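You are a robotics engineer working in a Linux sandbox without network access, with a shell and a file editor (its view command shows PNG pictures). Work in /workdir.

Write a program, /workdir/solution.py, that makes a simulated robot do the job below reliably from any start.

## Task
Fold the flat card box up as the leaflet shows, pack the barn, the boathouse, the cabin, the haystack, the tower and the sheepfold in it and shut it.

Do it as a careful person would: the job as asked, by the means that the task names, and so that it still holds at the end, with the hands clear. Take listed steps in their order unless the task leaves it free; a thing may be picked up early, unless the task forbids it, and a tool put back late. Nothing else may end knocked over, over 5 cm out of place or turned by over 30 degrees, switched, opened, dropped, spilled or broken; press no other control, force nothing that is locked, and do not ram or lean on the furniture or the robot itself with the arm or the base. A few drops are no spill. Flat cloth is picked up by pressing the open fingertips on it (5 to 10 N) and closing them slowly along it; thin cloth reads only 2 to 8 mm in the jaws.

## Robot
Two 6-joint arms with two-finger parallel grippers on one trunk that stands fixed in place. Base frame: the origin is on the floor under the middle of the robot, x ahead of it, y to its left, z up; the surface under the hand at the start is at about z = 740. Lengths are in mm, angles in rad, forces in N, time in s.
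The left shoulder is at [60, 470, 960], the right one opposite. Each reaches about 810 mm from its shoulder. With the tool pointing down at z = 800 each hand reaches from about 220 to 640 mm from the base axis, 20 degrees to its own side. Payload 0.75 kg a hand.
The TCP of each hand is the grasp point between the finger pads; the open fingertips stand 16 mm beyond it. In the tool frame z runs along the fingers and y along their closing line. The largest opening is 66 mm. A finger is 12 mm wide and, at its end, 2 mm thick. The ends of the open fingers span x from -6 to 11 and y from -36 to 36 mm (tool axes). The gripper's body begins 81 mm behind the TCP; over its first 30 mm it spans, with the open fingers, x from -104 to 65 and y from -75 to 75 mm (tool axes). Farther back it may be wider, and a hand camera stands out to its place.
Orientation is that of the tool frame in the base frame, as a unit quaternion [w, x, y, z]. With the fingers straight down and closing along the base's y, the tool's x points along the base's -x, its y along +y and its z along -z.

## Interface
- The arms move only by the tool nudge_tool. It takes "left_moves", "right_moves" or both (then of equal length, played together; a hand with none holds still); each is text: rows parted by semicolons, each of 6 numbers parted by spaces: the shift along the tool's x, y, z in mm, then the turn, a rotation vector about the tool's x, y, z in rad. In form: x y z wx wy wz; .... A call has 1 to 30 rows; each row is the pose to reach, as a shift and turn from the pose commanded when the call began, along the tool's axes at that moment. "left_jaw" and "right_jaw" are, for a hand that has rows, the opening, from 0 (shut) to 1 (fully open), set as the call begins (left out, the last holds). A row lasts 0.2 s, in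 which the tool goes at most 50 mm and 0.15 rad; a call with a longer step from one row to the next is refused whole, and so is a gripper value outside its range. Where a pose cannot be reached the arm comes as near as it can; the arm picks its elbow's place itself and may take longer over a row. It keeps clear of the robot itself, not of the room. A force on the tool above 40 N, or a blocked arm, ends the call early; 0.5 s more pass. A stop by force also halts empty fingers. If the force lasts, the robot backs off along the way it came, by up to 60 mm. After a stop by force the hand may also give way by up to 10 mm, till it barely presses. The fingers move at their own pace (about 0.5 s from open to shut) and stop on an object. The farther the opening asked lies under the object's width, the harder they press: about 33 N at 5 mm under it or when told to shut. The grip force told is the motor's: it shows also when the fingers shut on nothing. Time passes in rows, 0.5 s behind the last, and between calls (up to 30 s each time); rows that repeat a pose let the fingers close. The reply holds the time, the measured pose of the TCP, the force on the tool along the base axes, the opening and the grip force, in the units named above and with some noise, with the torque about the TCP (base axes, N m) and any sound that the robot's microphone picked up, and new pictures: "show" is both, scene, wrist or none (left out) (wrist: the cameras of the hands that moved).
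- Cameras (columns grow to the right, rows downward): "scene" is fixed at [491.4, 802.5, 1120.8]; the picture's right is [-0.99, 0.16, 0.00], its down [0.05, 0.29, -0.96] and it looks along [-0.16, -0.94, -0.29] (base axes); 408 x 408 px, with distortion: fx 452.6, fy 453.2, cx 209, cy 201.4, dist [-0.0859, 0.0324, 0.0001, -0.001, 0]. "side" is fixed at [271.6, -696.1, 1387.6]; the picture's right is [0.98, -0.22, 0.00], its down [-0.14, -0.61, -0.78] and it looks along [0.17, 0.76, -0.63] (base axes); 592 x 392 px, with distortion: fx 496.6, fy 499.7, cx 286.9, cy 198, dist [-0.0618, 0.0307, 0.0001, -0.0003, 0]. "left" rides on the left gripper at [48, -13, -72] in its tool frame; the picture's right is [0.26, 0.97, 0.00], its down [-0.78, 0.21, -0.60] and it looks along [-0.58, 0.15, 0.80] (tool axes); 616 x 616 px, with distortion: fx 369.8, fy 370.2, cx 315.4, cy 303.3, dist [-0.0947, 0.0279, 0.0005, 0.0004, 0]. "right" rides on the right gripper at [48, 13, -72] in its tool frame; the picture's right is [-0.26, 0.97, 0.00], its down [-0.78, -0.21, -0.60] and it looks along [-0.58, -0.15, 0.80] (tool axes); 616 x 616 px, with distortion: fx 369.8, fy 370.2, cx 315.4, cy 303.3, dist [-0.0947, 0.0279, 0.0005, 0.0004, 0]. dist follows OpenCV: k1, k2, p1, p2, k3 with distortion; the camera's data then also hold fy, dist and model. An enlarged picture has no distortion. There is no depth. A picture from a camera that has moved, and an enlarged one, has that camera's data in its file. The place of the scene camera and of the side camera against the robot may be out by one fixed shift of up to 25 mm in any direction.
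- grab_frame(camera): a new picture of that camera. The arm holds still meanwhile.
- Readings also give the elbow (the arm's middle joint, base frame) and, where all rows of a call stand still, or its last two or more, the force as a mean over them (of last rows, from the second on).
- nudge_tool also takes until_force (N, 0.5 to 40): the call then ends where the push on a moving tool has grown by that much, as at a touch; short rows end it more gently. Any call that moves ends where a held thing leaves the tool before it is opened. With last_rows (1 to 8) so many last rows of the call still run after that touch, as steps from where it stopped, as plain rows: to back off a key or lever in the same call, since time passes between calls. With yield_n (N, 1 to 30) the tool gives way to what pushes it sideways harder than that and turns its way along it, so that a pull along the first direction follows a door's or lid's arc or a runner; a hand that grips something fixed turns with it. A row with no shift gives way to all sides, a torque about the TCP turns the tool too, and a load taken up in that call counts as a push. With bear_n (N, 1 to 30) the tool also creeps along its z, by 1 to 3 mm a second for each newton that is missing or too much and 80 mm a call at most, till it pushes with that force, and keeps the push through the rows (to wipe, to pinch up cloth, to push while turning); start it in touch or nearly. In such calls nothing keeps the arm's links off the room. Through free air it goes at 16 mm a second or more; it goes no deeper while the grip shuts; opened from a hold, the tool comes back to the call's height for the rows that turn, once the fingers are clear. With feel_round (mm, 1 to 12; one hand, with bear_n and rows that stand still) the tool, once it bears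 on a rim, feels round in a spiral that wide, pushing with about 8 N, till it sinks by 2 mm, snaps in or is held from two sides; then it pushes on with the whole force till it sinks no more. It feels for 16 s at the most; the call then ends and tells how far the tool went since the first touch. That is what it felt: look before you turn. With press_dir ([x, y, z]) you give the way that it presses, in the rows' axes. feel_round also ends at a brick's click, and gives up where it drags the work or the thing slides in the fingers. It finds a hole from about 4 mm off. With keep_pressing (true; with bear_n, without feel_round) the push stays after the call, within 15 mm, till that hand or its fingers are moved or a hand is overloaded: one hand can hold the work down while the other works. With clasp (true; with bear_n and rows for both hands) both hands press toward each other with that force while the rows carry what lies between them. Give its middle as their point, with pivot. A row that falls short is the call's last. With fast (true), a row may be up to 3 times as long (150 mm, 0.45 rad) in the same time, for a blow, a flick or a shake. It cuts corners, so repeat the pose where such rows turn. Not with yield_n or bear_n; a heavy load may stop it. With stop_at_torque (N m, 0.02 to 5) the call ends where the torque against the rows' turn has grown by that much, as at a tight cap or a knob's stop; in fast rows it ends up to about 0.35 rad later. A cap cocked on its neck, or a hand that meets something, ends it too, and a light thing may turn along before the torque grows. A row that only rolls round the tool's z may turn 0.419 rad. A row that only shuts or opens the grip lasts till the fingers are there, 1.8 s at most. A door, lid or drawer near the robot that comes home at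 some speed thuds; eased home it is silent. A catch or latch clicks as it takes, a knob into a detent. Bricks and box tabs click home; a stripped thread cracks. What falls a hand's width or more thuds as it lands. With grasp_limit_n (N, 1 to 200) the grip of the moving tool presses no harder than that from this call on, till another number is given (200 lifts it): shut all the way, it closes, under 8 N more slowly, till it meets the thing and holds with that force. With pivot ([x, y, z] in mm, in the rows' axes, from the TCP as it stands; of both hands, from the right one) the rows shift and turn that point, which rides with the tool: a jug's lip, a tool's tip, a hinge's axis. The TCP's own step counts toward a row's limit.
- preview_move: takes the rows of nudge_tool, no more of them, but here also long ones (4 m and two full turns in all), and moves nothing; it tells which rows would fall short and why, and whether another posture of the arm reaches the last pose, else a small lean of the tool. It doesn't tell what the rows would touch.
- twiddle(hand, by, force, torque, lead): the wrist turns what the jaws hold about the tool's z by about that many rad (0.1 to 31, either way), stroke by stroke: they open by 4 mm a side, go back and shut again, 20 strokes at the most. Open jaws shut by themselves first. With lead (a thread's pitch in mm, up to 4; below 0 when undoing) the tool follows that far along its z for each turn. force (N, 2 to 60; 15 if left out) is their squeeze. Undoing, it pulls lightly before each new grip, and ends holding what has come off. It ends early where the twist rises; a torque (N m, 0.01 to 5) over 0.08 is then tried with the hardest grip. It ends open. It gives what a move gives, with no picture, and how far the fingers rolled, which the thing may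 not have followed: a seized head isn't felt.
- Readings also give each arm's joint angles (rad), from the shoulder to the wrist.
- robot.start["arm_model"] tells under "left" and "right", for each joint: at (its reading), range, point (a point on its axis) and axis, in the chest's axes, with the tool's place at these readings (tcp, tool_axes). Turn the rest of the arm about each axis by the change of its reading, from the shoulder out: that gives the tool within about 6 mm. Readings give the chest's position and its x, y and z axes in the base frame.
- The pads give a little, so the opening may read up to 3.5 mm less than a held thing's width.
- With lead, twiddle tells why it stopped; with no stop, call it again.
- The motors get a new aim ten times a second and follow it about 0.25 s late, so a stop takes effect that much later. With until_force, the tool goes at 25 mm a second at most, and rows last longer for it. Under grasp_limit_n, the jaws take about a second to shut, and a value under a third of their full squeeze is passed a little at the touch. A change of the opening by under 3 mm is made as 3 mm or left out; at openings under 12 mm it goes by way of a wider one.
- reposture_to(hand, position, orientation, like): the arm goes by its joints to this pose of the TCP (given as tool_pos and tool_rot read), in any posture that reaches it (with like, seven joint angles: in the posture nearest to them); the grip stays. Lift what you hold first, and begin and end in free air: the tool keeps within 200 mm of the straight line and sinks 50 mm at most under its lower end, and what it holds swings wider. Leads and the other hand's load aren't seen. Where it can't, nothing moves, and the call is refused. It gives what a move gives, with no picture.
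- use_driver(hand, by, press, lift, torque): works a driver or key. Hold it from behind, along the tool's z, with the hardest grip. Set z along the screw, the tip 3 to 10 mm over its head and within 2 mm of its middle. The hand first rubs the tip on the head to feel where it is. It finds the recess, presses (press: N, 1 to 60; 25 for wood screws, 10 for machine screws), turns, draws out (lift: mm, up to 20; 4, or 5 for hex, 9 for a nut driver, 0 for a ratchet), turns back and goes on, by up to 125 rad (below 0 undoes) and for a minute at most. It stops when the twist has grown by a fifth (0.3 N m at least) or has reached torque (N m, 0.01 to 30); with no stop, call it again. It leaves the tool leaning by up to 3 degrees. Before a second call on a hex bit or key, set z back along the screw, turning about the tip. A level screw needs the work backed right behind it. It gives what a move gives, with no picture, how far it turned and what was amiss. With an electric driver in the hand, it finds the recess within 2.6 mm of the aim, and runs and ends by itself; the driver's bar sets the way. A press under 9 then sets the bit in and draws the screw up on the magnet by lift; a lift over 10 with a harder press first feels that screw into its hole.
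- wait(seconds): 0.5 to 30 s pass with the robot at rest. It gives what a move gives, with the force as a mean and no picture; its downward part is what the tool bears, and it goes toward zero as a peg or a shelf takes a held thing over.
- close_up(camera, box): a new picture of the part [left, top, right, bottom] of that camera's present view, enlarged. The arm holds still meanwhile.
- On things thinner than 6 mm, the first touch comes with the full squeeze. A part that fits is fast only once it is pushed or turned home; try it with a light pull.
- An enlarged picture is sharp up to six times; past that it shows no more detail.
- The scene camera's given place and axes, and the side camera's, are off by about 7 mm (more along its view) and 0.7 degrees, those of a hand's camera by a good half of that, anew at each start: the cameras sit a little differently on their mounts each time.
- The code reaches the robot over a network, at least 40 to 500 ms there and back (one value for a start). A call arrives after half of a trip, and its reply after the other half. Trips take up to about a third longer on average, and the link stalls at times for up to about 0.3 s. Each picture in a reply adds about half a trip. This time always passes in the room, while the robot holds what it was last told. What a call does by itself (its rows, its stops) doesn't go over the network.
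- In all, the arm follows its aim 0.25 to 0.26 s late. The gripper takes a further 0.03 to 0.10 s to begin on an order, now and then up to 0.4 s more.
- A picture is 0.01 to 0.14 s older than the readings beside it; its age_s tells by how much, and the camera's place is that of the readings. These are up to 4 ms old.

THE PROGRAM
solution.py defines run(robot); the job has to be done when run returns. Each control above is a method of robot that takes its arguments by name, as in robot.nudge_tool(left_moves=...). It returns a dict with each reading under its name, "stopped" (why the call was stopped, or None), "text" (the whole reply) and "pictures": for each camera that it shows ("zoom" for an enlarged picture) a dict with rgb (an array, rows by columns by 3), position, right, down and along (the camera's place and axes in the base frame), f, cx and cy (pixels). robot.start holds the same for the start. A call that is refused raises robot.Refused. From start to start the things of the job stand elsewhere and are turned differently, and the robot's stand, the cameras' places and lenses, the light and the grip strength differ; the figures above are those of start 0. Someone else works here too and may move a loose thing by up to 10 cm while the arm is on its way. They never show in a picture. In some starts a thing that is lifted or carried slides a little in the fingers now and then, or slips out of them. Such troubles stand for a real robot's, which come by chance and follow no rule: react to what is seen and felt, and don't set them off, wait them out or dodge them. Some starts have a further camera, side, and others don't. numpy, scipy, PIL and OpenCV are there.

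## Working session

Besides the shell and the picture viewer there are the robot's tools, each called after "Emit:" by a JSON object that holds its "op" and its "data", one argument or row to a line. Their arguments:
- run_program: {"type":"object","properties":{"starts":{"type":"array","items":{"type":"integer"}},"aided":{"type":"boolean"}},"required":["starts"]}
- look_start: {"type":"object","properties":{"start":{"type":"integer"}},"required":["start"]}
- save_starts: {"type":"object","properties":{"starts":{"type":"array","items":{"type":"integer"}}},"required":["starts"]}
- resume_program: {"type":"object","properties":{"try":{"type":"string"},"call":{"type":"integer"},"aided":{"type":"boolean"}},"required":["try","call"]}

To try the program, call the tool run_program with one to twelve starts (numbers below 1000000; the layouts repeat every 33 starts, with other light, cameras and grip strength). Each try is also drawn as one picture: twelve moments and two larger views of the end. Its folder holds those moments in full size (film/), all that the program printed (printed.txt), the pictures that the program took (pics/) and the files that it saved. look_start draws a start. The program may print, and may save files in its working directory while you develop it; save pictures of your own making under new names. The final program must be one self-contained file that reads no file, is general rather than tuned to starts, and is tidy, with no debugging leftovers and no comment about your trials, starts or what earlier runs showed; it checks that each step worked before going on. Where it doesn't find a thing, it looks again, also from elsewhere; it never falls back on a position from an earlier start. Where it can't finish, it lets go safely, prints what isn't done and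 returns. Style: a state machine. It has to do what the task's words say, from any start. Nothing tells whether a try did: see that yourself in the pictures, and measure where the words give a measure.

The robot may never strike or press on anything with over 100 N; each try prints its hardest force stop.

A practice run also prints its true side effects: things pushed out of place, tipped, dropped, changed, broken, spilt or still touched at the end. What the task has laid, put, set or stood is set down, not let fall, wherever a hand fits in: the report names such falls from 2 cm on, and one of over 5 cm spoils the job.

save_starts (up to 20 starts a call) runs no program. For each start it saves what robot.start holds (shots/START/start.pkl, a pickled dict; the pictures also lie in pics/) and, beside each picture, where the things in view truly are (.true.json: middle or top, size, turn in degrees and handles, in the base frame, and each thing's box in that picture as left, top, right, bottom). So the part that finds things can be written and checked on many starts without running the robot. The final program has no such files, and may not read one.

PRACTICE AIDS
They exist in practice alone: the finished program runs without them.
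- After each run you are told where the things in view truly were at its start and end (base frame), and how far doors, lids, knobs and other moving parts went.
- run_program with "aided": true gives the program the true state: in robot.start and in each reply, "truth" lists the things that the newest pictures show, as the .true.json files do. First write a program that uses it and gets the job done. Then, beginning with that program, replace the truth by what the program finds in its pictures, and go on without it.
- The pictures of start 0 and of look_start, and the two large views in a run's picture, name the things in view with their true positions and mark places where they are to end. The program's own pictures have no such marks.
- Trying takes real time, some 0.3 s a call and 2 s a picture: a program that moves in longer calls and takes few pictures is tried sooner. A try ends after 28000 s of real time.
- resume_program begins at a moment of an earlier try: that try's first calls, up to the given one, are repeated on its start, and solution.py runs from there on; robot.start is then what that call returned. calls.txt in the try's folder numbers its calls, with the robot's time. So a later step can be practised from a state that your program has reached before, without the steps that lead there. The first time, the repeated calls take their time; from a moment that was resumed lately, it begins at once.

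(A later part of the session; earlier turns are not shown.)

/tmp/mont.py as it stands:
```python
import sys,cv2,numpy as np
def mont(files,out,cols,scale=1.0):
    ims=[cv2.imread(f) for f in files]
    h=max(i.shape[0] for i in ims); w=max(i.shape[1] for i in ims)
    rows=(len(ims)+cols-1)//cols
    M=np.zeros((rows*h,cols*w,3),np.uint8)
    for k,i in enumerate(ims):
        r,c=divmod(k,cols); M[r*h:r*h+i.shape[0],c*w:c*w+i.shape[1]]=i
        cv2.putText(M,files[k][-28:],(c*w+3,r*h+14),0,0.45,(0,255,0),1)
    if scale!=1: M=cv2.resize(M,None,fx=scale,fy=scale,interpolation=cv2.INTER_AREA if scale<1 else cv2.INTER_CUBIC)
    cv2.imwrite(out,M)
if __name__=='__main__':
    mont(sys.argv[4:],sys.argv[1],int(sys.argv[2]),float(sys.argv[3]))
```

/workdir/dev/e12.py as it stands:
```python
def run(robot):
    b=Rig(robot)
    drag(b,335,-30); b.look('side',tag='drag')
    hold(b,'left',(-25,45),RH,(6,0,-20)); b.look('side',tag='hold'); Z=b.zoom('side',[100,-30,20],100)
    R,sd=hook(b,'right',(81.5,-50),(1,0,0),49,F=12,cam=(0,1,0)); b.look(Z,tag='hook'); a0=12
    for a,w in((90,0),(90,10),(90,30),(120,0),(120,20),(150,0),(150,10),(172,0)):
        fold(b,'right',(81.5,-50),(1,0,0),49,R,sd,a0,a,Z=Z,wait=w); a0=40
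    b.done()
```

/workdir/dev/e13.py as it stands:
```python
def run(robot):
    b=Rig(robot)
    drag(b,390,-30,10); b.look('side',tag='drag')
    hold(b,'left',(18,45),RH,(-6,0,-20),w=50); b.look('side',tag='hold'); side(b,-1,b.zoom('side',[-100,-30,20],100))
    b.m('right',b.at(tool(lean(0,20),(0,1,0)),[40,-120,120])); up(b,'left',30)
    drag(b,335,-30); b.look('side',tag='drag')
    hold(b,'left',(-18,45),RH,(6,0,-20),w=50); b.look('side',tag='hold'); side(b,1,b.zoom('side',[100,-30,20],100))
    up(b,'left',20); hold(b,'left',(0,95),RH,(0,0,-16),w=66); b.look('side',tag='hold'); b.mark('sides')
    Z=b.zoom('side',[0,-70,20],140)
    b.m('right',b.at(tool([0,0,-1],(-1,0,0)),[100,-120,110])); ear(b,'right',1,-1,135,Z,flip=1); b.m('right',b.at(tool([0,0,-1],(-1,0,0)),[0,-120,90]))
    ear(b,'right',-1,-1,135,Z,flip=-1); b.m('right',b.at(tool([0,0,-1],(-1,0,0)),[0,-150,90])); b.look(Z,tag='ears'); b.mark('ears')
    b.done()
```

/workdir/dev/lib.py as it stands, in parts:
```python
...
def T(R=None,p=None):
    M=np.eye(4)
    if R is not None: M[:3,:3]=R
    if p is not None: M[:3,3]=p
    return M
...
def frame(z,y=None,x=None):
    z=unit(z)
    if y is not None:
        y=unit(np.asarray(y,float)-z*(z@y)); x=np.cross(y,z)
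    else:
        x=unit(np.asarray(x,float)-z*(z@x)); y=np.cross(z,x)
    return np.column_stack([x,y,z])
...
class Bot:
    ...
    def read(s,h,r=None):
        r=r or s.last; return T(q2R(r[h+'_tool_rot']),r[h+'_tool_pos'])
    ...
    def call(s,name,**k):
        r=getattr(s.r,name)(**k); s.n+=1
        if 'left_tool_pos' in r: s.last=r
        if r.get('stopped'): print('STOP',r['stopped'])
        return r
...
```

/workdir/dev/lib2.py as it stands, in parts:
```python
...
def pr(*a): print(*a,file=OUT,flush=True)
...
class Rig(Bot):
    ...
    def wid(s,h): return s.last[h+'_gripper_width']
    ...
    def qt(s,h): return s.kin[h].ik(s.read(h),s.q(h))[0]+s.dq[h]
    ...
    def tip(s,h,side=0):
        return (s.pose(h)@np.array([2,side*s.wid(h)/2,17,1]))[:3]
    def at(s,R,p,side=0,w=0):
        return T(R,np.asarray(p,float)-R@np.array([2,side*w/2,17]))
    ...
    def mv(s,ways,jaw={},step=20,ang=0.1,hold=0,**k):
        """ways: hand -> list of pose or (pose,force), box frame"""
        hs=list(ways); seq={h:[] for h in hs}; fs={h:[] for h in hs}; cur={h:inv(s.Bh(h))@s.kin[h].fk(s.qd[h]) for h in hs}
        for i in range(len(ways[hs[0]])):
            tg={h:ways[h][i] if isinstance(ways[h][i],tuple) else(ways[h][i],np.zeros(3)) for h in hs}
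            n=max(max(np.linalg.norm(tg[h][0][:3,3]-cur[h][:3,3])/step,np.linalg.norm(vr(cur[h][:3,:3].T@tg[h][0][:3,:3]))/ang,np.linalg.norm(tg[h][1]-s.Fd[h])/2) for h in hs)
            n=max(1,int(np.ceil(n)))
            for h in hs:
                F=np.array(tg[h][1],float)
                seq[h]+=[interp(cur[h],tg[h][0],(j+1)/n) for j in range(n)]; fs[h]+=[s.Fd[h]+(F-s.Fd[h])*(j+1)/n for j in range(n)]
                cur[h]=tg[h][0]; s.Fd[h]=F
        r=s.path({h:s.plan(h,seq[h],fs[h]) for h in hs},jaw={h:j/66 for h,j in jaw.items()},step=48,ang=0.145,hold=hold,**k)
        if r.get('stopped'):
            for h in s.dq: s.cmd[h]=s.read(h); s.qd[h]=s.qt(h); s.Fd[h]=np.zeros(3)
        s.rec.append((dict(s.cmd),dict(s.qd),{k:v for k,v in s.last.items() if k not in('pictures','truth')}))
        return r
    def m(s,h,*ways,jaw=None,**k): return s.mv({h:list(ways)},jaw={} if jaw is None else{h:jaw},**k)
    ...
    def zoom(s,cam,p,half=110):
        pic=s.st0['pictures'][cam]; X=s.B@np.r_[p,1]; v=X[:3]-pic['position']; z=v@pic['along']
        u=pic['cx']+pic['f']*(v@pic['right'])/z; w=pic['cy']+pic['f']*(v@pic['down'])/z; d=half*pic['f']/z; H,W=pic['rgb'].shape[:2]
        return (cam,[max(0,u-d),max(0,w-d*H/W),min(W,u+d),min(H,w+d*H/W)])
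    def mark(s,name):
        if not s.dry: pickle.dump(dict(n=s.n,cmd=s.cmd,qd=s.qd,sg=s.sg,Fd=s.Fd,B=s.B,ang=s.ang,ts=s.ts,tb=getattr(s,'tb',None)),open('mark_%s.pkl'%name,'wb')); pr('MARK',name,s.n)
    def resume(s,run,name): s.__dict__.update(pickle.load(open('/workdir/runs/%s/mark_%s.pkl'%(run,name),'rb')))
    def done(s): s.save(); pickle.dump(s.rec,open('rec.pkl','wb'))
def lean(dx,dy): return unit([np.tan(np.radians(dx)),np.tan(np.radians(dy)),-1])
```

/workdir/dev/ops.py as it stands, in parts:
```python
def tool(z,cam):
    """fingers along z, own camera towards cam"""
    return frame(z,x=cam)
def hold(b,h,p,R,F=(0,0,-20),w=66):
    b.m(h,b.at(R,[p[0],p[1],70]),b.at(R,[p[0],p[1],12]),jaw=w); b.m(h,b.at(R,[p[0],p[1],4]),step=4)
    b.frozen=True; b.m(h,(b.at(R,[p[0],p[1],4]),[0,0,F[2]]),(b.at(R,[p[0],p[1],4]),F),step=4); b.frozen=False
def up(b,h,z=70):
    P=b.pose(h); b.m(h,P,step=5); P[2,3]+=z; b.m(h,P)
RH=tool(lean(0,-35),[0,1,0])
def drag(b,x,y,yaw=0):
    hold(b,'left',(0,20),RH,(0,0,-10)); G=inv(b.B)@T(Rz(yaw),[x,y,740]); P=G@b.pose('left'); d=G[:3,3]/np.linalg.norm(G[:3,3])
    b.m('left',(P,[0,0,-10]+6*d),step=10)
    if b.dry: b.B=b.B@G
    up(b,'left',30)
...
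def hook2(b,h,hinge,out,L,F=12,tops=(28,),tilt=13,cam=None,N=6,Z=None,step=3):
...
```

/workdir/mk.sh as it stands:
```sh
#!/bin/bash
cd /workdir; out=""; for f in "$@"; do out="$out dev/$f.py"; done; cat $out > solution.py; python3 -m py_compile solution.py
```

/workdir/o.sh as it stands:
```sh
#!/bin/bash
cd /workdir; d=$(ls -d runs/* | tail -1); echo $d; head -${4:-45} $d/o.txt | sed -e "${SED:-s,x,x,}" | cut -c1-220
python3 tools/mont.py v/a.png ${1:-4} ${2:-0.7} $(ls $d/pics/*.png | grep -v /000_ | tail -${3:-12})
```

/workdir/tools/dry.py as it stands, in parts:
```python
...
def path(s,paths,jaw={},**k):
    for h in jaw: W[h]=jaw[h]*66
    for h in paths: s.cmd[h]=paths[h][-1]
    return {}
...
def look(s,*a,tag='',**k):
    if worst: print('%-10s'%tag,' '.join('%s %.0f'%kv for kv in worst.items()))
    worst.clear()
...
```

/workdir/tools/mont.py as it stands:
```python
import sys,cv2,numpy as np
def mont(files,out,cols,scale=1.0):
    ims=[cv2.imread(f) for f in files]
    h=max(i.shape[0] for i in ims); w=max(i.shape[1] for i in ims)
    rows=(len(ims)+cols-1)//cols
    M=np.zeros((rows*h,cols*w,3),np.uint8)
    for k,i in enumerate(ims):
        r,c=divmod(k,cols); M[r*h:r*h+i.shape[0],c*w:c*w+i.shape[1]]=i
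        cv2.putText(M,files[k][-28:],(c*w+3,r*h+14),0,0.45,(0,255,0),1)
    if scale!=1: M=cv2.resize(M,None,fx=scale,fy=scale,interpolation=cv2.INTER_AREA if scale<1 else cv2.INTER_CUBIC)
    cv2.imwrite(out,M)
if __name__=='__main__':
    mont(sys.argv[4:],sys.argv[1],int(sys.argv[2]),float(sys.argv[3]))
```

Emit:
{"op": "resume_program", "data": {
  "try": "039_start19",
  "call": 11,
  "aided": true
}}

```text
start 19: the program ran to its end; ended at 172 s after 63 calls; force stops 0; side effects: post box back is still touched; picture: runs/040_start19/film.png
truly, at the start (base frame, mm): flat card box middle [369.0, -51.0, 741.0], turned 2.0 degrees; barn middle [539.0, -30.0, 752.0], turned 32.0 degrees; flat card box inside top [369.0, -49.0, 743.0], turned 2.0 degrees; boathouse middle [575.0, 189.0, 752.0], turned -65.0 degrees; cabin middle [493.0, -312.0, 751.0], turned 58.0 degrees; haystack middle [578.0, 82.0, 752.0], turned -3.0 degrees; tower middle [577.0, -117.0, 751.0], turned 35.0 degrees; sheepfold middle [568.0, 28.0, 748.0], turned -149.0 degrees; flat card box wall top middle [373.0, -180.0, 741.0], turned to -0.0 degrees (shut 90.0, open 0.0); flat card box front wall middle [372.0, -152.0, 741.0], turned to -0.0 degrees (shut 90.0, open 0.0); flat card box inner wall middle [373.0, -208.0, 741.0], turned to 0.0 degrees (shut 90.0, open 0.0); flat card box right front ear middle [478.0, -150.0, 741.0], turned to -0.0 degrees (shut 90.0, open 0.0); flat card box left front ear middle [266.0, -156.0, 741.0], turned to -0.0 degrees (shut 90.0, open 0.0); flat card box lid middle [363.0, 146.0, 741.0], turned to 0.0 degrees (shut 90.0, open 0.0); flat card box left lid wing middle [267.0, 147.0, 741.0], turned to 0.0 degrees (shut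 90.0, open 0.0); flat card box back wall middle [366.0, 50.0, 741.0], turned to -0.0 degrees (shut 90.0, open 0.0)
truly, at the end (base frame, mm): flat card box middle [337.0, -34.0, 741.0], turned 1.0 degrees; barn middle [550.0, -28.0, 752.0], turned 23.0 degrees; flat card box inside top [337.0, -33.0, 743.0], turned 1.0 degrees; boathouse middle [575.0, 189.0, 752.0], turned -65.0 degrees; cabin middle [493.0, -312.0, 751.0], turned 58.0 degrees; haystack middle [578.0, 82.0, 752.0], turned -3.0 degrees; tower middle [577.0, -117.0, 751.0], turned 35.0 degrees; sheepfold middle [568.0, 28.0, 748.0], turned -149.0 degrees; flat card box back wall middle [336.0, 67.0, 741.0], turned to -0.0 degrees (shut 90.0, open 0.0); flat card box lid middle [334.0, 163.0, 742.0], turned to 0.1 degrees (shut 90.0, open 0.0); flat card box right front ear middle [437.0, -128.0, 768.0], turned to -41.6 degrees (shut 90.0, open 0.0); flat card box right side middle [416.0, -33.0, 766.0], turned to 95.2 degrees (shut 90.0, open 0.0); flat card box right back ear middle [433.0, 61.0, 768.0], turned to -41.6 degrees (shut 90.0, open 0.0); flat card box left back ear middle [230.0, 65.0, 742.0], turned to 0.1 degrees (shut 90.0, open 0.0); flat card box left lid wing middle [238.0, 164.0, 742.0], turned to 0.0 degrees (shut 90.0, open 0.0); flat card box right lid wing middle [430.0, 167.0, 742.0], turned to 0.0 degrees (shut 90.0, open 0.0)
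truly, parts that move: flat card box wall top turns from 90 (shut) to 0 (open) degrees: -0 at the start, -0 to -0 on the way, -0 at the end; flat card box front wall turns from 90 (shut) to 0 (open) degrees: -0 at the start, -0 to -0 on the way, 0 at the end; flat card box inner wall turns from 90 (shut) to 0 (open) degrees: 0 at the start, 0 to 0 on the way, -0 at the end; flat card box right front ear turns from 90 (shut) to 0 (open) degrees: -0 at the start, -73.4 to -0 on the way, -41.6 at the end; flat card box left front ear turns from 90 (shut) to 0 (open) degrees: -0 at the start, -0 to -0 on the way, 0 at the end; flat card box lid turns from 90 (shut) to 0 (open) degrees: 0 at the start, 0 to 0.1 on the way, 0.1 at the end; flat card box left lid wing turns from 90 (shut) to 0 (open) degrees: 0 at the start, 0 to 0 on the way, 0 at the end; flat card box back wall turns from 90 (shut) to 0 (open) degrees: -0 at the start, -0 to -0 on the way, -0 at the end
```

```bash
cd /workdir; ./o.sh 4 0.6 12
```

```text
runs/040_start19
  | box 392 -32 4.6  |L 20 52 5 f 5 -1 24 |R -23 -134 223 f 1 -0 0
touch 0.4 [-7.1 -9.6 15.1]
hook  | box 397 -31 8.1  |L 18 52 5 f 5 2 24 |R -111 -53 26 f 1 1 -2
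push150  | box 396 -31 8.0  |L 18 51 5 f 4 1 24 |R -47 -54 18 f -2 -3 1
push160  | box 397 -31 7.9  |L 18 52 5 f 4 2 23 |R -46 -54 12 f -2 -3 2
push170  | box 396 -31 7.9  |L 18 51 5 f 4 2 24 |R -45 -53 5 f -2 -2 1
push178  | box 396 -31 8.0  |L 18 52 5 f 5 2 23 |R -42 -52 3 f -4 -6 8
rel  | box 396 -31 7.9  |L 18 52 5 f 3 2 24 |R -95 -52 78 f -1 -1 -3
drag  | box 340 -30 4.9  |L -11 18 33 f 1 -4 -2 |R 48 -126 99 f -1 -1 1
hold  | box 341 -31 4.9  |L -18 51 4 f -2 -5 18 |R 48 -125 99 f -0 -0 0
MARK held 49
touch -0.1 [-4.  -5.5 10.3]
hook RS=7 | box 337 -32 2.8  |L -17 52 4 f -4 -2 22 |R 105 -29 22 f 3 2 -1
push150 RBE=-3 RFE=-3 RS=136 | box 336 -33 1.5  |L -17 53 4 f -5 -2 23 |R 54 -45 29 f 5 5 4
push165 RBE=-73 RFE=-73 RS=159 | box 336 -33 0.9  |L -17 53 5 f -4 -2 21 |R 47 -45 16 f 3 3 11
rel RBE=-42 RFE=-42 RS=95 | box 336 -33 1.1  |L -17 53 5 f -3 -1 22 |R 96 -53 79 f -0 -1 -2
hold RBE=-42 RFE=-42 RS=95 | box 337 -34 1.0  |L 1 105 5 f 3 -4 18 |R 97 -50 84 f 1 1 -1
MARK sides 74
```

```bash
cd /workdir; cat tools/dry.py | head -60; cat tools/clear.py | head -40
```

```text
"""dry run of solution.py's experiment: reach and clearances"""
import sys,pickle,os; sys.path.insert(0,'/workdir/tools'); os.chdir('/tmp')
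import numpy as np, clear
src=open('/workdir/solution.py').read(); G={}; exec(src,G); Rig=G['Rig']
class Fake:
    start=pickle.load(open('/workdir/shots/19/start.pkl','rb'))
W={}; worst={}
def path(s,paths,jaw={},**k):
    for h in jaw: W[h]=jaw[h]*66
    for h in paths: s.cmd[h]=paths[h][-1]
    return {}
op=Rig.plan
def plan(s,h,poses,forces):
    o='left' if h=='right' else 'right'; Ao,_,po=s.kin[o].fk(s.qd[o],True); Q=clear.hand(Ao,W.get(o,66),po)
    for P in poses[::2]+poses[-1:]:
        q,e=s.kin[h].ik(s.Bh(h)@P); A,_,pt=s.kin[h].fk(q,True); X=clear.hand(A,W.get(h,66),pt)
        for k,v in(('hands',clear.between(X,Q)),('plate',clear.plate(X)),('table',X[clear.NF:,2].min()-740),('reach',603-np.linalg.norm(pt[3]-pt[1])),('q5',105-np.degrees(q[4])),('q5lo',np.degrees(q[4])),('q46',175-np.degrees(np.abs(q[[3,5]]).max()))): worst[k]=min(worst.get(k,999),v)
    return op(s,h,poses,forces)
def look(s,*a,tag='',**k):
    if worst: print('%-10s'%tag,' '.join('%s %.0f'%kv for kv in worst.items()))
    worst.clear()
Rig.path=lambda s,*a,**k:(path(s,*a,**k),{"text":""})[1]; Rig.plan=plan; Rig.look=look; Rig.dry=True; Rig.done=lambda s:None; Rig.call=lambda s,*a,**k:{}; Rig.snap=lambda s,*a,**k:{}
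Rig.f=lambda s,h:np.zeros(3); Rig.pose=lambda s,h:G['inv'](s.Bh(h))@s.kin[h].fk(s.qd[h]); Rig.wid=lambda s,h:W.get(h,66)
G['run'](Fake()); look(None,tag='end')
"""clearance model of the gripper (dev only)"""
import numpy as np
from scipy.spatial import cKDTree
def boxpts(x,y,z,d=9):
    g=[np.linspace(a,b,max(2,int((b-a)/d)+1)) for a,b in(x,y,z)]; P=np.stack(np.meshgrid(*g,indexing='ij'),-1); m=np.ones(P.shape[:3],bool); m[1:-1,1:-1,1:-1]=False
    return P[m]
BODY=np.vstack([boxpts((-35,25),(-78,78),(-105,-72)),boxpts((-32,32),(-35,35),(-215,-97)),boxpts((25,65),(-22,22),(-95,-66)),boxpts((-120,-60),(-30,30),(-135,-90)),boxpts((-60,-35),(-15,15),(-125,-100))])
def finger():
    P=[]
    for z in np.arange(17,-72,-4.):
        s=min(17-z,65)/65; x0,x1=-3.5-28.5*s,7+18*s; t=2+25*min(17-z,52)/52; u=min(17-z,52)*0.07
        P+=[(x,y,z) for x in np.linspace(x0,x1,5) for y in(u,t)]
    return np.array(P)
FING=finger()
def fingers(w): return np.vstack([(FING+[0,w/2,0]),(FING+[0,w/2,0])*[1,-1,1]])
def hand(A,w,pt):
    P=np.vstack([fingers(w),BODY])@A[:3,:3].T+A[:3,3]; el,wr=pt[2],pt[3]; ax=(wr-el)/300; a=np.cross(ax,[0,0,1.]); a/=np.linalg.norm(a); b=np.cross(ax,a)
    F=np.array([el+ax*s+28*(np.cos(t)*a+np.sin(t)*b) for s in np.arange(0,320,15) for t in np.arange(0,6.2,0.785)])
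    return np.vstack([P,F])
NF=2*len(FING)
def plate(P): return np.linalg.norm(np.stack([np.maximum(P[:,0]-180,0),np.maximum(np.maximum(P[:,2]-833,788-P[:,2]),0)],1),axis=1).min()
def between(P,Q): return cKDTree(P).query(Q)[0].min()
```

View /workdir/v/a.png

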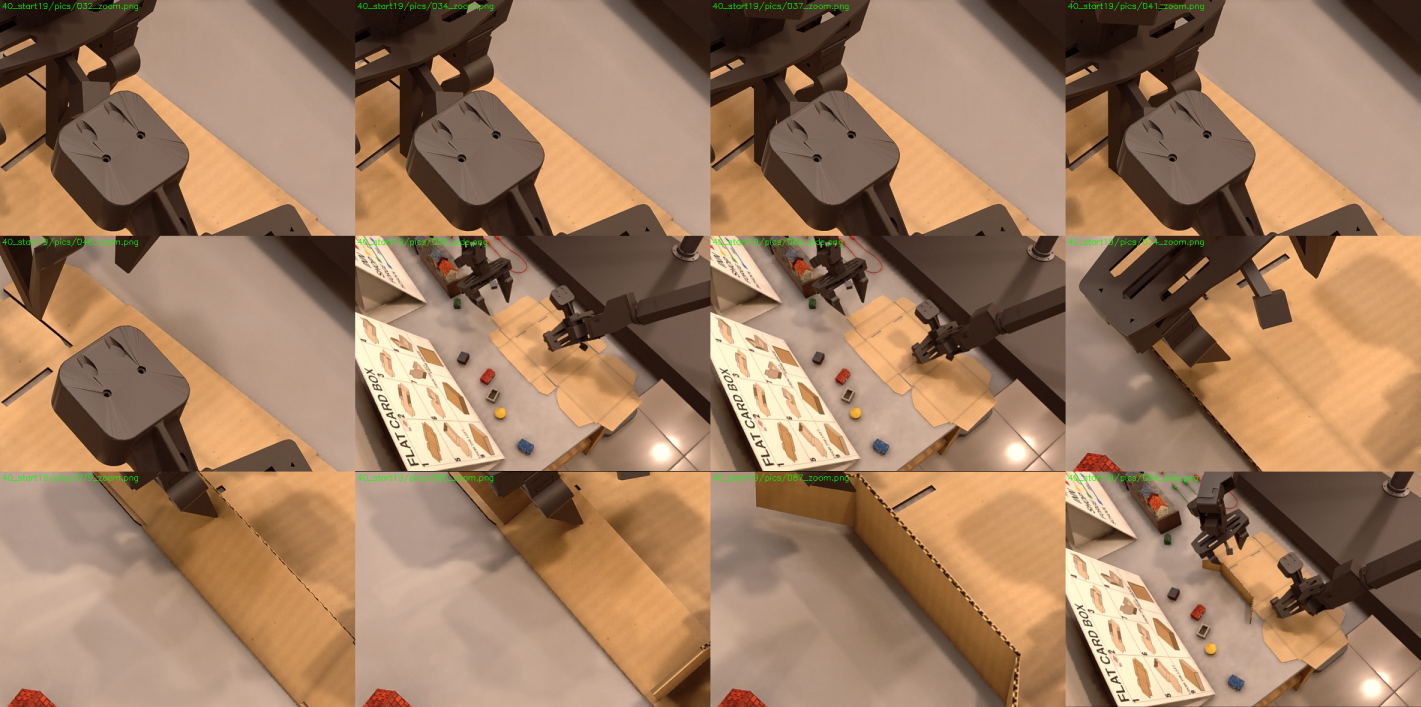

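```bash
cd /workdir; cat >> dev/ops.py <<'E'
def side3(b,sx,Z,a1=156,F=14):
    hold(b,'left',(-sx*22,-24),RH,(sx*7,0,-24),w=50)
    hg=(sx*81.5,-50); o=(sx,0,0); n='RS' if sx>0 else 'LS'
    for k in range(3):
        R,sd=hook2(b,'right',hg,o,49,F=F+2*k,tops=(34,),cam=(0,1,0),step=4); b.call('wait',seconds=1.5); b.look(Z,tag='hook')
        p=b.tip('right',sd); rr=np.hypot(abs(p[0])-81.5,p[2]); pr('r=%.1f'%rr)
        if rr>44: break
    out=np.array(o,float); z=np.array([0,0,1.]); hinge=np.array([hg[0],hg[1],1.5]); at=lambda p:b.at(R,p,sd,66); L=49; r=38
    U=lambda a:out*np.cos(np.radians(a))+z*np.sin(np.radians(a)); N=lambda a:U(a+90); dn=R[:,2]
    def P(a):
        k=np.clip((a-45)/35,0,1); return (1-k)*(hinge+L*U(a)-1.5*N(a)+min(11,L*U(a)[2]-2)*dn)+k*(hinge+r*U(a)-1.5*N(a))
    b.m('right',at(hinge+out*(L+10)+22*z),at(hinge+out*(L+6)+1*z),step=6)
    up(b,'left',12); hold(b,'left',(-sx*18,52),RH,(sx*2,0,-20),w=50,z0=15)
    b.m('right',*[(at(P(a)),4*N(a)-(3*U(a) if a<50 else 0)) for a in np.linspace(12,a1,int((a1-12)/7)+2)],step=6,hold=2); c=a1
    for k in range(3):
        p=b.tip('right',sd)-hinge; a=np.degrees(np.arctan2(p[2],p@out))+2.3; pr('a=%.1f'%a)
        if a>a1-1.5: break
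        c+=min(a1-a,10); b.m('right',(at(P(c)),4*N(c)),hold=2)
    b.call('wait',seconds=6); b.look(Z,tag='push')
    b.m('right',*[at(P(a)) for a in np.linspace(a1-10,70,6)],step=8); up(b,'right',45); b.look(Z,tag='rel')
def ear2(b,h,sx,sy,a1,Z,r=44,z=24,flip=1):
    n='RS' if sx>0 else 'LS'; A=b.ang.get(n,90); b.ts[h]=0; a0=b.ang.get(n[0]+('FE' if sy<0 else 'BE'),-25)
    def P(a,A,z=z):
        d=np.array([-sx*np.sin(np.radians(a)),sy*np.cos(np.radians(a)),0]); p=np.array([sx*(81.5+z/np.tan(np.radians(A))),sy*73.4,z])+r*d
        return b.at(tool([0,0,-1],flip*d),p)
    b.m(h,T(None,[0,0,60])@P(a0,A),P(a0,A),jaw=40); b.m(h,P(a0,A),jaw=7)
    b.m(h,*[P(a,A+(88-A)*min(1,(a-a0)/30)) for a in np.linspace(a0,a1,20)[1:]],step=8,ang=0.14); b.call('wait',seconds=6); b.look(Z,tag='ear%d'%a1)
    b.m(h,*[P(a,88) for a in np.linspace(a1,88,7)[1:]],step=8,ang=0.14); b.m(h,P(88,88),T(None,[0,0,60])@P(88,88),jaw=25); b.look(Z,tag='rel')
E
sed -i 's/def hold(b,h,p,R,F=(0,0,-20),w=66):/def hold(b,h,p,R,F=(0,0,-20),w=66,z0=70):/; s/b.m(h,b.at(R,\[p\[0\],p\[1\],70\]),b.at(R,\[p\[0\],p\[1\],12\]),jaw=w)/b.m(h,b.at(R,[p[0],p[1],z0]),b.at(R,[p[0],p[1],12]),jaw=w)/' dev/ops.py
cat > dev/e24.py <<'E'
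def run(robot):
    b=Rig(robot); b.resume('039_start19','held'); b.look('side'); up(b,'left',12)
    side3(b,-1,b.zoom('side',[-100,-30,20],100))
    b.m('right',b.at(tool(lean(0,20),(0,1,0)),[20,-130,100])); up(b,'left',30)
    drag(b,335,-30,-3); b.look('side',tag='drag'); b.mark('drag')
    side3(b,1,b.zoom('side',[100,-30,20],100))
    up(b,'left',20); hold(b,'left',(0,95),RH,(0,0,-16),w=66,z0=30); b.look('side',tag='hold'); b.mark('sides')
    Z=b.zoom('side',[0,-70,30],150)
    ear2(b,'right',1,-1,150,Z,flip=1); b.mark('ear1')
    ear2(b,'right',-1,-1,150,Z,flip=-1); b.mark('ears')
    b.done()
E
./mk.sh lib model lib2 ops e24; python3 tools/dry.py; cat dev/e12.py dev/e13.py | grep -n "ear"
```

```text
hook       hands 20 plate 8 table 39 reach 72 q5 26 q5lo 29 q46 10
push       hands 22 plate 7 table 39 reach 72 q5 61 q5lo 29 q46 10
rel        hands 30 plate 54 table 81 reach 135 q5 57 q5lo 42 q46 19
drag       hands 39 plate 80 table 39 reach 120 q5 57 q5lo 27 q46 28
hook       hands 17 plate 55 table 39 reach 28 q5 20 q5lo 26 q46 42
push       hands 20 plate 55 table 39 reach 30 q5 26 q5lo 25 q46 39
rel        hands 34 plate 112 table 66 reach 58 q5 27 q5lo 65 q46 39
hold       hands 40 plate 63 table 39 reach 182 q5 76 q5lo 25 q46 68
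18:    b.m('right',b.at(tool([0,0,-1],(-1,0,0)),[100,-120,110])); ear(b,'right',1,-1,135,Z,flip=1); b.m('right',b.at(tool([0,0,-1],(-1,0,0)),[0,-120,90]))
19:    ear(b,'right',-1,-1,135,Z,flip=-1); b.m('right',b.at(tool([0,0,-1],(-1,0,0)),[0,-150,90])); b.look(Z,tag='ears'); b.mark('ears')<string>:312: RuntimeWarning: divide by zero encountered in scalar divide
<string>:314: RuntimeWarning: invalid value encountered in matmul
Traceback (most recent call last):
  File "/workdir/tools/dry.py", line 24, in <module>
    G['run'](Fake()); look(None,tag='end')
    ~~~~~~~~^^^^^^^^
  File "<string>", line 325, in run
  File "<string>", line 314, in ear2
  File "<string>", line 186, in m
  File "<string>", line 176, in mv
ValueError: cannot convert float NaN to integer
```

```bash
cd /workdir; sed -i 's/A=b.ang.get(n,90); b.ts\[h\]=0; a0/A=max(70,b.ang.get(n,90) or 90); b.ts[h]=0; a0/' dev/ops.py
python3 - <<'E'
s=open('dev/e24.py').read()
s=s.replace("    ear2(b,'right',1,-1,150,Z,flip=1); b.mark","    b.m('right',b.at(tool([0,0,-1],(-1,0,0)),[100,-120,110])); ear2(b,'right',1,-1,150,Z,flip=1); b.m('right',b.at(tool([0,0,-1],(-1,0,0)),[0,-120,90])); b.mark")
s=s.replace("flip=-1); b.mark","flip=-1); b.m('right',b.at(tool([0,0,-1],(-1,0,0)),[0,-150,90])); b.look(Z,tag='ears'); b.mark")
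open('dev/e24.py','w').write(s)
E
./mk.sh lib model lib2 ops e24; python3 tools/dry.py | tail -6
```

```text
hook       hands 17 plate 55 table 39 reach 28 q5 20 q5lo 26 q46 42
push       hands 20 plate 55 table 39 reach 30 q5 26 q5lo 25 q46 39
rel        hands 34 plate 112 table 66 reach 58 q5 27 q5lo 65 q46 39
hold       hands 40 plate 63 table 39 reach 182 q5 76 q5lo 25 q46 68
ear150     hands 58 plate 124 table 75 reach 60 q5 27 q5lo 48 q46 46
rel        hands 54 plate 125 table 75 reach 85 q5 47 q5lo 50 q46 67
Traceback (most recent call last):
  File "/workdir/tools/dry.py", line 24, in <module>
    G['run'](Fake()); look(None,tag='end')
    ~~~~~~~~^^^^^^^^
  File "<string>", line 326, in run
  File "<string>", line 314, in ear2
  File "<string>", line 186, in m
  File "<string>", line 181, in mv
  File "/workdir/tools/dry.py", line 18, in plan
    return op(s,h,poses,forces)
  File "<string>", line 165, in plan
Unreachable: right [ -96.  -115.3  101.3] 3.4 [ 62.3  20.1 114.7  -0.   45.2 174.8]
```

```bash
cd /workdir; python3 - <<'E'
s=open('dev/ops.py').read()
i=s.index('def ear2')
s=s[:i]+s[i:].replace("return b.at(tool([0,0,-1],flip*d),p)","a=np.radians(np.clip(a,-12,145)); return b.at(tool([0,0,-1],flip*np.array([-sx*np.sin(a),sy*np.cos(a),0])),p)").replace('jaw=7','jaw=9')
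open('dev/ops.py','w').write(s)
E
./mk.sh lib model lib2 ops e24; python3 tools/dry.py | tail -4
```

```text
rel        hands 54 plate 124 table 75 reach 89 q5 47 q5lo 50 q46 72
ear150     hands 6 plate 0 table 75 reach 141 q5 49 q5lo 35 q46 7
rel        hands 6 plate 22 table 75 reach 142 q5 53 q5lo 44 q46 113
ears       hands 68 plate 70 table 137 reach 173 q5 54 q5lo 49 q46 115
```

Emit:
{"op": "resume_program", "data": {
  "try": "039_start19",
  "call": 11,
  "aided": true
}}

```text
start 19: the program crashed; ended at 204 s after 81 calls; force stops 0; side effects: none; picture: runs/041_start19/film.png
truly, at the start (base frame, mm): flat card box middle [369.0, -51.0, 741.0], turned 2.0 degrees; barn middle [539.0, -30.0, 752.0], turned 32.0 degrees; flat card box inside top [369.0, -49.0, 743.0], turned 2.0 degrees; boathouse middle [575.0, 189.0, 752.0], turned -65.0 degrees; cabin middle [493.0, -312.0, 751.0], turned 58.0 degrees; haystack middle [578.0, 82.0, 752.0], turned -3.0 degrees; tower middle [577.0, -117.0, 751.0], turned 35.0 degrees; sheepfold middle [568.0, 28.0, 748.0], turned -149.0 degrees; flat card box wall top middle [373.0, -180.0, 741.0], turned to -0.0 degrees (shut 90.0, open 0.0); flat card box front wall middle [372.0, -152.0, 741.0], turned to -0.0 degrees (shut 90.0, open 0.0); flat card box inner wall middle [373.0, -208.0, 741.0], turned to 0.0 degrees (shut 90.0, open 0.0); flat card box right front ear middle [478.0, -150.0, 741.0], turned to -0.0 degrees (shut 90.0, open 0.0); flat card box left front ear middle [266.0, -156.0, 741.0], turned to -0.0 degrees (shut 90.0, open 0.0); flat card box lid middle [363.0, 146.0, 741.0], turned to 0.0 degrees (shut 90.0, open 0.0); flat card box left lid wing middle [267.0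, 147.0, 741.0], turned to 0.0 degrees (shut 90.0, open 0.0); flat card box back wall middle [366.0, 50.0, 741.0], turned to -0.0 degrees (shut 90.0, open 0.0)
truly, at the end (base frame, mm): flat card box middle [350.0, -8.0, 742.0], turned -8.0 degrees; barn middle [546.0, -29.0, 752.0], turned 27.0 degrees; flat card box inside top [350.0, -6.0, 743.0], turned -8.0 degrees; boathouse middle [575.0, 189.0, 752.0], turned -65.0 degrees; cabin middle [493.0, -312.0, 751.0], turned 58.0 degrees; haystack middle [578.0, 82.0, 752.0], turned -3.0 degrees; tower middle [577.0, -117.0, 751.0], turned 35.0 degrees; sheepfold middle [568.0, 28.0, 748.0], turned -149.0 degrees; flat card box back wall middle [363.0, 92.0, 742.0], turned to -0.0 degrees (shut 90.0, open 0.0); flat card box left back ear middle [265.0, 99.0, 766.0], turned to -39.2 degrees (shut 90.0, open 0.0); flat card box left side middle [269.0, 3.0, 766.0], turned to 91.5 degrees (shut 90.0, open 0.0); flat card box right front ear middle [397.0, -106.0, 768.0], turned to 54.1 degrees (shut 90.0, open 0.0); flat card box wall top middle [333.0, -136.0, 742.0], turned to -0.0 degrees (shut 90.0, open 0.0); flat card box front wall middle [336.0, -109.0, 742.0], turned to 0.0 degrees (shut 90.0, open 0.0); flat card box inner wall middle [329.0, -163.0, 742.0], turned to -0.0 degrees (shut 90.0, open 0.0); flat card box right back ear middle [463.0, 71.0, 765.0], turned to -43.4 degrees (shut 90.0, open 0.0)
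truly, parts that move: flat card box wall top turns from 90 (shut) to 0 (open) degrees: -0 at the start, -0 to -0 on the way, -0 at the end; flat card box front wall turns from 90 (shut) to 0 (open) degrees: -0 at the start, -0 to -0 on the way, 0 at the end; flat card box inner wall turns from 90 (shut) to 0 (open) degrees: 0 at the start, 0 to 0 on the way, -0 at the end; flat card box right front ear turns from 90 (shut) to 0 (open) degrees: -0 at the start, -77.7 to 59.2 on the way, 54.1 at the end; flat card box left front ear turns from 90 (shut) to 0 (open) degrees: -0 at the start, -71.5 to -0 on the way, -39.2 at the end; flat card box lid turns from 90 (shut) to 0 (open) degrees: 0 at the start, 0 to 0 on the way, 0 at the end; flat card box left lid wing turns from 90 (shut) to 0 (open) degrees: 0 at the start, 0 to 0 on the way, 0 at the end; flat card box back wall turns from 90 (shut) to 0 (open) degrees: -0 at the start, -0 to 0.7 on the way, -0 at the end
STOP stopped in row 1 (right hand): the held thing left the tool; the commanded pose is now the measured one
Traceback (most recent call last):
  File "solution.py", line 326, in run
    ear2(b,'right',-1,-1,150,Z,flip=-1); b.m('right',b.at(tool([0,0,-1],(-1,0,0)),[0,-150,90])); b.look(Z,tag='ears'); b.mark('ears')
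    ~~~~^^^^^^^^^^^^^^^^^^^^^^^^^^^^^^^
  File "solution.py", line 314, in ear2
    b.m(h,T(None,[0,0,60])@P(a0,A),P(a0,A),jaw=40); b.m(h,P(a0,A),jaw=9)
    ~~~^^^^^^^^^^^^^^^^^^^^^^^^^^^^^^^^^^^^^^^^^^^
  File "solution.py", line 186, in m
    def m(s,h,*ways,jaw=None,**k): return s.mv({h:list(ways)},jaw={} if jaw is None else{h:jaw},**k)
                                          ~~~~^^^^^^^^^^^^^^^^^^^^^^^^^^^^^^^^^^^^^^^^^^^^^^^^^^^^^^
  File "solution.py", line 181, in mv
    r=s.path({h:s.plan(h,seq[h],fs[h]) for h in hs},jaw={h:j/66 for h,j in jaw.items()},step=48,ang=0.145,hold=hold,**k)
                ~~~~~~^^^^^^^^^^^^^^^^
  File "solution.py", line 165, in plan
    if e>0.5: s.done(); raise Unreachable('%s %s %.1f %s'%(h,P[:3,3],e,np.degrees(q)))
                        ^^^^^^^^^^^^^^^^^^^^^^^^^^^^^^^^^^^^^^^^^^^^^^^^^^^^^^^^^^^^^^
<run_path>.Unreachable: right [-109.1 -109.5  101. ] 4.9 [ 65.6  21.  105.7  -0.   53.4 175.3]
```

```bash
cd /workdir; ./o.sh 4 0.55 8
```

```text
runs/041_start19
  | box 392 -32 4.6  |L 20 52 5 f 5 -1 24 |R -23 -134 223 f 1 -0 0
touch 0.6 [ -7.7 -10.2  15.6]
hook LS=31 | box 392 -33 5.0  |L 22 -25 5 f 11 -2 25 |R -122 -49 25 f -19 -2 3
r=48.0
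a=149.6
a=156.1
push LBE=-71 LFE=-72 LS=159 | box 393 -33 5.2  |L 19 51 5 f 4 -0 23 |R -44 -51 16 f -6 -5 10
rel LBE=-39 LFE=-39 LS=94 | box 393 -32 5.4  |L 19 51 5 f 3 -0 23 |R -95 -52 79 f -1 0 -2
drag LBE=-39 LS=93 | box 339 -32 1.4  |L -13 19 33 f 1 -1 -2 |R 51 -132 100 f -2 -2 1
MARK drag 49
touch -0.3 [-3.4 -3.3 11. ]
hook LBE=-39 LFE=-39 LS=93 RS=39 | box 339 -32 1.1  |L -22 -25 5 f -8 -2 28 |R 120 -48 31 f 18 2 4
r=49.6
a=141.7
a=145.4
a=149.7
push LBE=-39 LS=92 RBE=-78 RFE=-78 RS=161 | box 339 -33 0.9  |L -17 52 5 f -2 -1 22 |R 49 -46 14 f 0 -3 20
rel LBE=-39 LS=92 RBE=-43 RFE=-43 RS=95 | box 339 -33 1.0  |L -18 52 5 f -2 -1 23 |R 97 -53 79 f -0 -0 -2
hold LBE=-39 LS=92 RBE=-43 RFE=-43 RS=95 | box 340 -34 1.1  |L 1 95 5 f 0 -2 18 |R 98 -51 85 f 1 1 -1
MARK sides 82
ear150 LBE=-39 RBE=-43 RFE=-29 RS=86 | box 340 -34 1.1  |L 1 95 5 f -1 1 0 |R 103 -111 18 f 0 2 -0
rel LBE=-39 LS=92 RBE=-43 RFE=54 | box 350 -8 -7.7  |L -18 66 5 f 1 0 0 |R 45 -97 84 f -1 -0 -3
MARK ear1 92
```

```bash
cd /workdir; python3 - <<'E'
s=open('dev/ops.py').read()
i=s.index('def ear2')
s=s[:i]+'''def ear2(b,h,sx,sy,a1,Z,r=44,z=24,flip=1,rel=90):
    n='RS' if sx>0 else 'LS'; A=max(70,b.ang.get(n,90) or 90); b.ts[h]=0; a0=b.ang.get(n[0]+('FE' if sy<0 else 'BE'),-40)
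    D=lambda a:np.array([-sx*np.sin(np.radians(a)),sy*np.cos(np.radians(a)),0])
    def P(a,A,off=0):
        p=np.array([sx*(81.5+z/np.tan(np.radians(A))),sy*73.4,z])+r*D(a); c=np.clip(a,-10,150)
        return b.at(tool([0,0,-1],flip*D(c)),p+off*D(c+90))
    b.m(h,T(None,[0,0,45])@P(a0,A),P(a0,A),jaw=36); b.m(h,*[P(a,88,14) for a in np.linspace(a0,0,4)],step=8); b.m(h,P(0,88),jaw=8,hold=1)
    b.m(h,*[P(a,88) for a in np.linspace(0,a1,20)[1:]],step=8,ang=0.14); b.call('wait',seconds=6); b.look(Z,tag='ear%d'%a1)
    b.m(h,*[P(a,88) for a in np.linspace(a1,rel,8)[1:]],step=8,ang=0.14); b.m(h,P(rel,88),T(None,[0,0,60])@P(rel,88),jaw=25); b.look(Z,tag='rel')
'''
open('dev/ops.py','w').write(s)
s=open('dev/lib2.py').read()
s=s.replace("""            for h in s.dq: s.cmd[h]=s.read(h); s.qd[h]=s.qt(h); s.Fd[h]=np.zeros(3)
""","""            pr('STOP',r['stopped'][:70])
            for h in s.dq:
                c=s.cmd[h]; s.cmd[h]=s.read(h)
                if h in hs: s.qd[h]=s.qt(h); s.Fd[h]=np.zeros(3)
                elif s.Fd[h].any(): s.path({h:[c]},step=5)
""")
open('dev/lib2.py','w').write(s)
open('dev/e25.py','w').write('''def run(robot):
    b=Rig(robot); b.resume('041_start19','sides')
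    b.m('right',b.at(tool([0,0,-1],(-1,0,0)),[90,-140,110])); up(b,'left',15); drag(b,385,-30,0); b.look('side',tag='drag')
    hold(b,'left',(0,135),RH,(0,0,-18),w=66,z0=30)
    Z=b.zoom('side',[0,-70,30],150); b.ang['LFE']=b.ang['RFE']=-41
    ear2(b,'right',1,-1,150,Z,flip=1); b.m('right',b.at(tool([0,0,-1],(-1,0,0)),[0,-120,90])); b.mark('ear1')
    ear2(b,'right',-1,-1,150,Z,flip=-1); b.m('right',b.at(tool([0,0,-1],(-1,0,0)),[0,-150,90])); b.look(Z,tag='ears'); b.mark('ears')
    b.done()
''')
E
./mk.sh lib model lib2 ops e25; python3 tools/dry.py | tail -8
```

```text
drag       hands 47 plate 78 table 39 reach 49 q5 21 q5lo 24 q46 49
ear150     hands 66 plate 127 table 39 reach 44 q5 34 q5lo 31 q46 66
rel        hands 76 plate 179 table 105 reach 47 q5 37 q5lo 61 q46 73
ear150     hands 12 plate 22 table 105 reach 94 q5 39 q5lo 43 q46 18
rel        hands 16 plate 72 table 105 reach 117 q5 44 q5lo 52 q46 123
ears       hands 107 plate 134 table 167 reach 136 q5 45 q5lo 58 q46 125
```

```bash
cd /workdir; cat >> dev/ops.py <<'E'
def front_up(b,Z):
    sd=-1; X=-10; RL=tool(lean(0,-15),(0,1,0))
    t=lambda y,z,l,w=66:b.at(frame(lean(0,l),x=(-1,0,0)),[X,y,z],sd,w)
    up(b,'left',75); b.m('left',b.at(RL,[-81.5,-10,80]),b.at(RL,[-81.5,-10,24]),jaw=30); b.m('left',b.at(RL,[-81.5,-10,24]),jaw=0,hold=2); pr('pinch',b.wid('left'))
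    b.ts['right']=sd; b.m('right',t(-200,60,30),t(-200,12,45)); b.m('right',t(-198,5,45),step=4)
    b.m('left',b.at(RL,[-80,-10,50]),step=8); b.look(Z,tag='lift',upd=False)
    b.m('right',t(-166,5,45),step=8); b.m('left',b.at(RL,[-81.5,-10,27]),step=6); b.m('left',b.at(RL,[-81.5,-10,27]),jaw=30,hold=1); b.look(Z,tag='under',upd=False)
    b.m('left',b.at(RL,[-81.5,0,75])); hold(b,'left',(0,60),RH,(0,-3,-20)); b.look(Z,tag='held')
    arc=lambda a,r,l:t(-76.5-r*np.cos(np.radians(a))-1.5*np.sin(np.radians(a)),1.5+r*np.sin(np.radians(a)),l)
    b.m('right',arc(15,90,45),arc(30,88,40),arc(45,85,35),arc(60,80,30),step=7); b.look(Z,tag='60')
    b.m('right',arc(75,75,25),arc(90,72,20),step=7); b.look(Z,tag='90'); b.mark('90')
    wt=lambda a,r:(t(-78+r*np.sin(np.radians(a)),50.6+r*np.cos(np.radians(a))+1.5*np.sin(np.radians(a)),20),8*np.array([0,np.cos(np.radians(a)),-np.sin(np.radians(a))]))
    b.m('right',*[wt(a,22) for a in(0,15,30,45,60)],step=4); b.call('wait',seconds=3); b.look(Z,tag='wt')
    b.m('right',t(-80,70,20),t(-130,60,25),t(-170,75,30),step=10); b.look(Z,tag='rel'); b.mark('fw')
E
python3 - <<'E'
s=open('/workdir/dev/e25.py').read()
s=s.replace("    b.done()","    front_up(b,Z)\n    b.done()")
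open('/workdir/dev/e25.py','w').write(s)
E
./mk.sh lib model lib2 ops e25; python3 tools/dry.py | tail -8
```

```text
ears       hands 107 plate 134 table 167 reach 136 q5 45 q5lo 58 q46 125
lift       hands 23 plate 48 table 35 reach 81 q5 51 q5lo 31 q46 66
under      hands 57 plate 49 table 35 reach 84 q5 55 q5lo 40 q46 92
held       hands 67 plate 57 table 39 reach 88 q5 53 q5lo 30 q46 83
60         hands 95 plate 132 table 41 reach 200 q5 64 q5lo 36 q46 93
90         hands 37 plate 143 table 126 reach 148 q5 61 q5lo 37 q46 137
wt         hands 16 plate 141 table 130 reach 136 q5 61 q5lo 44 q46 141
rel        hands 21 plate 140 table 122 reach 140 q5 61 q5lo 37 q46 131
```

Emit:
{"op": "resume_program", "data": {
  "try": "041_start19",
  "call": 82,
  "aided": true
}}

```text
start 19: the program ran to its end; ended at 307 s after 60 calls; force stops 0; side effects: post box is still touched; picture: runs/042_start19/film.png
truly, at the start (base frame, mm): flat card box middle [369.0, -51.0, 741.0], turned 2.0 degrees; barn middle [539.0, -30.0, 752.0], turned 32.0 degrees; flat card box inside top [369.0, -49.0, 743.0], turned 2.0 degrees; boathouse middle [575.0, 189.0, 752.0], turned -65.0 degrees; cabin middle [493.0, -312.0, 751.0], turned 58.0 degrees; haystack middle [578.0, 82.0, 752.0], turned -3.0 degrees; tower middle [577.0, -117.0, 751.0], turned 35.0 degrees; sheepfold middle [568.0, 28.0, 748.0], turned -149.0 degrees; flat card box wall top middle [373.0, -180.0, 741.0], turned to -0.0 degrees (shut 90.0, open 0.0); flat card box front wall middle [372.0, -152.0, 741.0], turned to -0.0 degrees (shut 90.0, open 0.0); flat card box inner wall middle [373.0, -208.0, 741.0], turned to 0.0 degrees (shut 90.0, open 0.0); flat card box right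 front ear middle [478.0, -150.0, 741.0], turned to -0.0 degrees (shut 90.0, open 0.0); flat card box left front ear middle [266.0, -156.0, 741.0], turned to -0.0 degrees (shut 90.0, open 0.0); flat card box lid middle [363.0, 146.0, 741.0], turned to 0.0 degrees (shut 90.0, open 0.0); flat card box left lid wing middle [267.0, 147.0, 741.0], turned to 0.0 degrees (shut 90.0, open 0.0); flat card box back wall middle [366.0, 50.0, 741.0], turned to -0.0 degrees (shut 90.0, open 0.0)
truly, at the end (base frame, mm): flat card box middle [383.0, -27.0, 741.0], turned 3.0 degrees; barn middle [546.0, -29.0, 752.0], turned 27.0 degrees; flat card box inside top [383.0, -26.0, 743.0], turned 3.0 degrees; boathouse middle [575.0, 189.0, 752.0], turned -65.0 degrees; cabin middle [493.0, -312.0, 751.0], turned 58.0 degrees; haystack middle [578.0, 82.0, 752.0], turned -3.0 degrees; tower middle [577.0, -117.0, 751.0], turned 35.0 degrees; sheepfold middle [568.0, 28.0, 748.0], turned -149.0 degrees; flat card box back wall middle [378.0, 74.0, 741.0], turned to 0.0 degrees (shut 90.0, open 0.0); flat card box inner wall middle [390.0, -184.0, 744.0], turned to 1.3 degrees (shut 90.0, open 0.0); flat card box left side middle [301.0, -31.0, 766.0], turned to 89.7 degrees (shut 90.0, open 0.0); flat card box left back ear middle [280.0, 62.0, 766.0], turned to -39.1 degrees (shut 90.0, open 0.0); flat card box wall top middle [389.0, -157.0, 742.0], turned to 1.3 degrees (shut 90.0, open 0.0); flat card box right side middle [466.0, -24.0, 766.0], turned to 86.1 degrees (shut 90.0, open 0.0); flat card box right back ear middle [480.0, 70.0, 765.0], turned to -43.4 degrees (shut 90.0, open 0.0); flat card box front wall middle [388.0, -129.0, 742.0], turned to 0.8 degrees (shut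 90.0, open 0.0)
truly, parts that move: flat card box wall top turns from 90 (shut) to 0 (open) degrees: -0 at the start, -0 to 1.6 on the way, 1.3 at the end; flat card box front wall turns from 90 (shut) to 0 (open) degrees: -0 at the start, -0.5 to 6.6 on the way, 0.8 at the end; flat card box inner wall turns from 90 (shut) to 0 (open) degrees: 0 at the start, 0 to 1.7 on the way, 1.3 at the end; flat card box right front ear turns from 90 (shut) to 0 (open) degrees: -0 at the start, -77.7 to 146.3 on the way, 86.1 at the end; flat card box left front ear turns from 90 (shut) to 0 (open) degrees: -0 at the start, -71.5 to 144.1 on the way, 84.8 at the end; flat card box lid turns from 90 (shut) to 0 (open) degrees: 0 at the start, 0 to 0 on the way, 0 at the end; flat card box left lid wing turns from 90 (shut) to 0 (open) degrees: 0 at the start, 0 to 0.1 on the way, 0.1 at the end; flat card box back wall turns from 90 (shut) to 0 (open) degrees: -0 at the start, -1.3 to 0.1 on the way, 0 at the end
```

```bash
cd /workdir; ./o.sh 4 0.6 12
```

```text
runs/042_start19
drag LBE=-39 LS=92 RBE=-43 RFE=-43 RS=95 | box 384 -30 2.4  |L 6 20 36 f 3 -4 -2 |R 44 -113 111 f 1 2 -0
ear150 LBE=-39 RBE=-43 RFE=146 RS=87 | box 384 -30 2.4  |L 3 133 5 f 4 -4 18 |R 60 -36 22 f -2 -3 2
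rel LBE=-39 RBE=-43 RFE=86 RS=86 | box 384 -30 2.5  |L 3 133 5 f 4 -4 18 |R 39 -74 82 f -1 -0 -2
MARK ear1 105
ear150 LBE=-39 LFE=144 LS=88 RBE=-43 | box 383 -30 2.5  |L 3 133 5 f 4 -3 19 |R -60 -38 24 f 0 -0 -0
rel LBE=-39 LFE=85 LS=88 RBE=-43 RFE=86 | box 384 -30 2.5  |L 3 133 5 f 3 -3 20 |R -38 -75 82 f -1 -0 -1
ears LBE=-39 RBE=-43 | box 384 -30 2.5  |L 3 132 5 f 3 -2 19 |R 0 -151 89 f 3 3 -1
MARK ears 116
pinch 1.9
lift BW=-1 LBE=-39 LFE=85 LS=83 RFE=86 | box 384 -30 1.8 t7 |L -80 -9 49 f -0 1 -4 |R -10 -182 20 f -2 -1 2
under FW=1 IW=1 LBE=-39 LFE=85 LS=90 RFE=86 WT=1 | box 384 -30 2.7  |L -81 -10 25 f 0 -0 2 |R -8 -150 19 f -2 -1 1
held FW=1 IW=1 LBE=-39 LFE=85 LS=90 RFE=86 WT=1 | box 383 -27 2.6  |L 2 56 5 f 3 0 23 |R -8 -152 19 f -1 -0 0
60 FW=1 LBE=-39 LFE=85 LS=90 RFE=86 RS=86 WT=1 | box 383 -27 2.6  |L 2 56 5 f 0 3 23 |R -11 -101 81 f -2 -2 1
90 FW=1 LBE=-39 LFE=85 LS=90 RBE=-43 RFE=86 RS=86 | box 383 -27 2.6  |L 2 56 5 f 0 2 22 |R -11 -60 80 f -3 -3 0
MARK 90 137
wt FW=1 LBE=-39 LFE=85 LS=90 RBE=-43 RFE=86 RS=86 | box 383 -27 2.6  |L 2 56 5 f 1 2 23 |R -16 -37 62 f -1 -2 1
rel FW=1 IW=1 LBE=-39 LS=90 RBE=-43 RS=86 WT=1 | box 383 -28 2.6  |L 2 56 5 f 0 2 23 |R -12 -151 83 f 4 2 -2
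MARK fw 142
```

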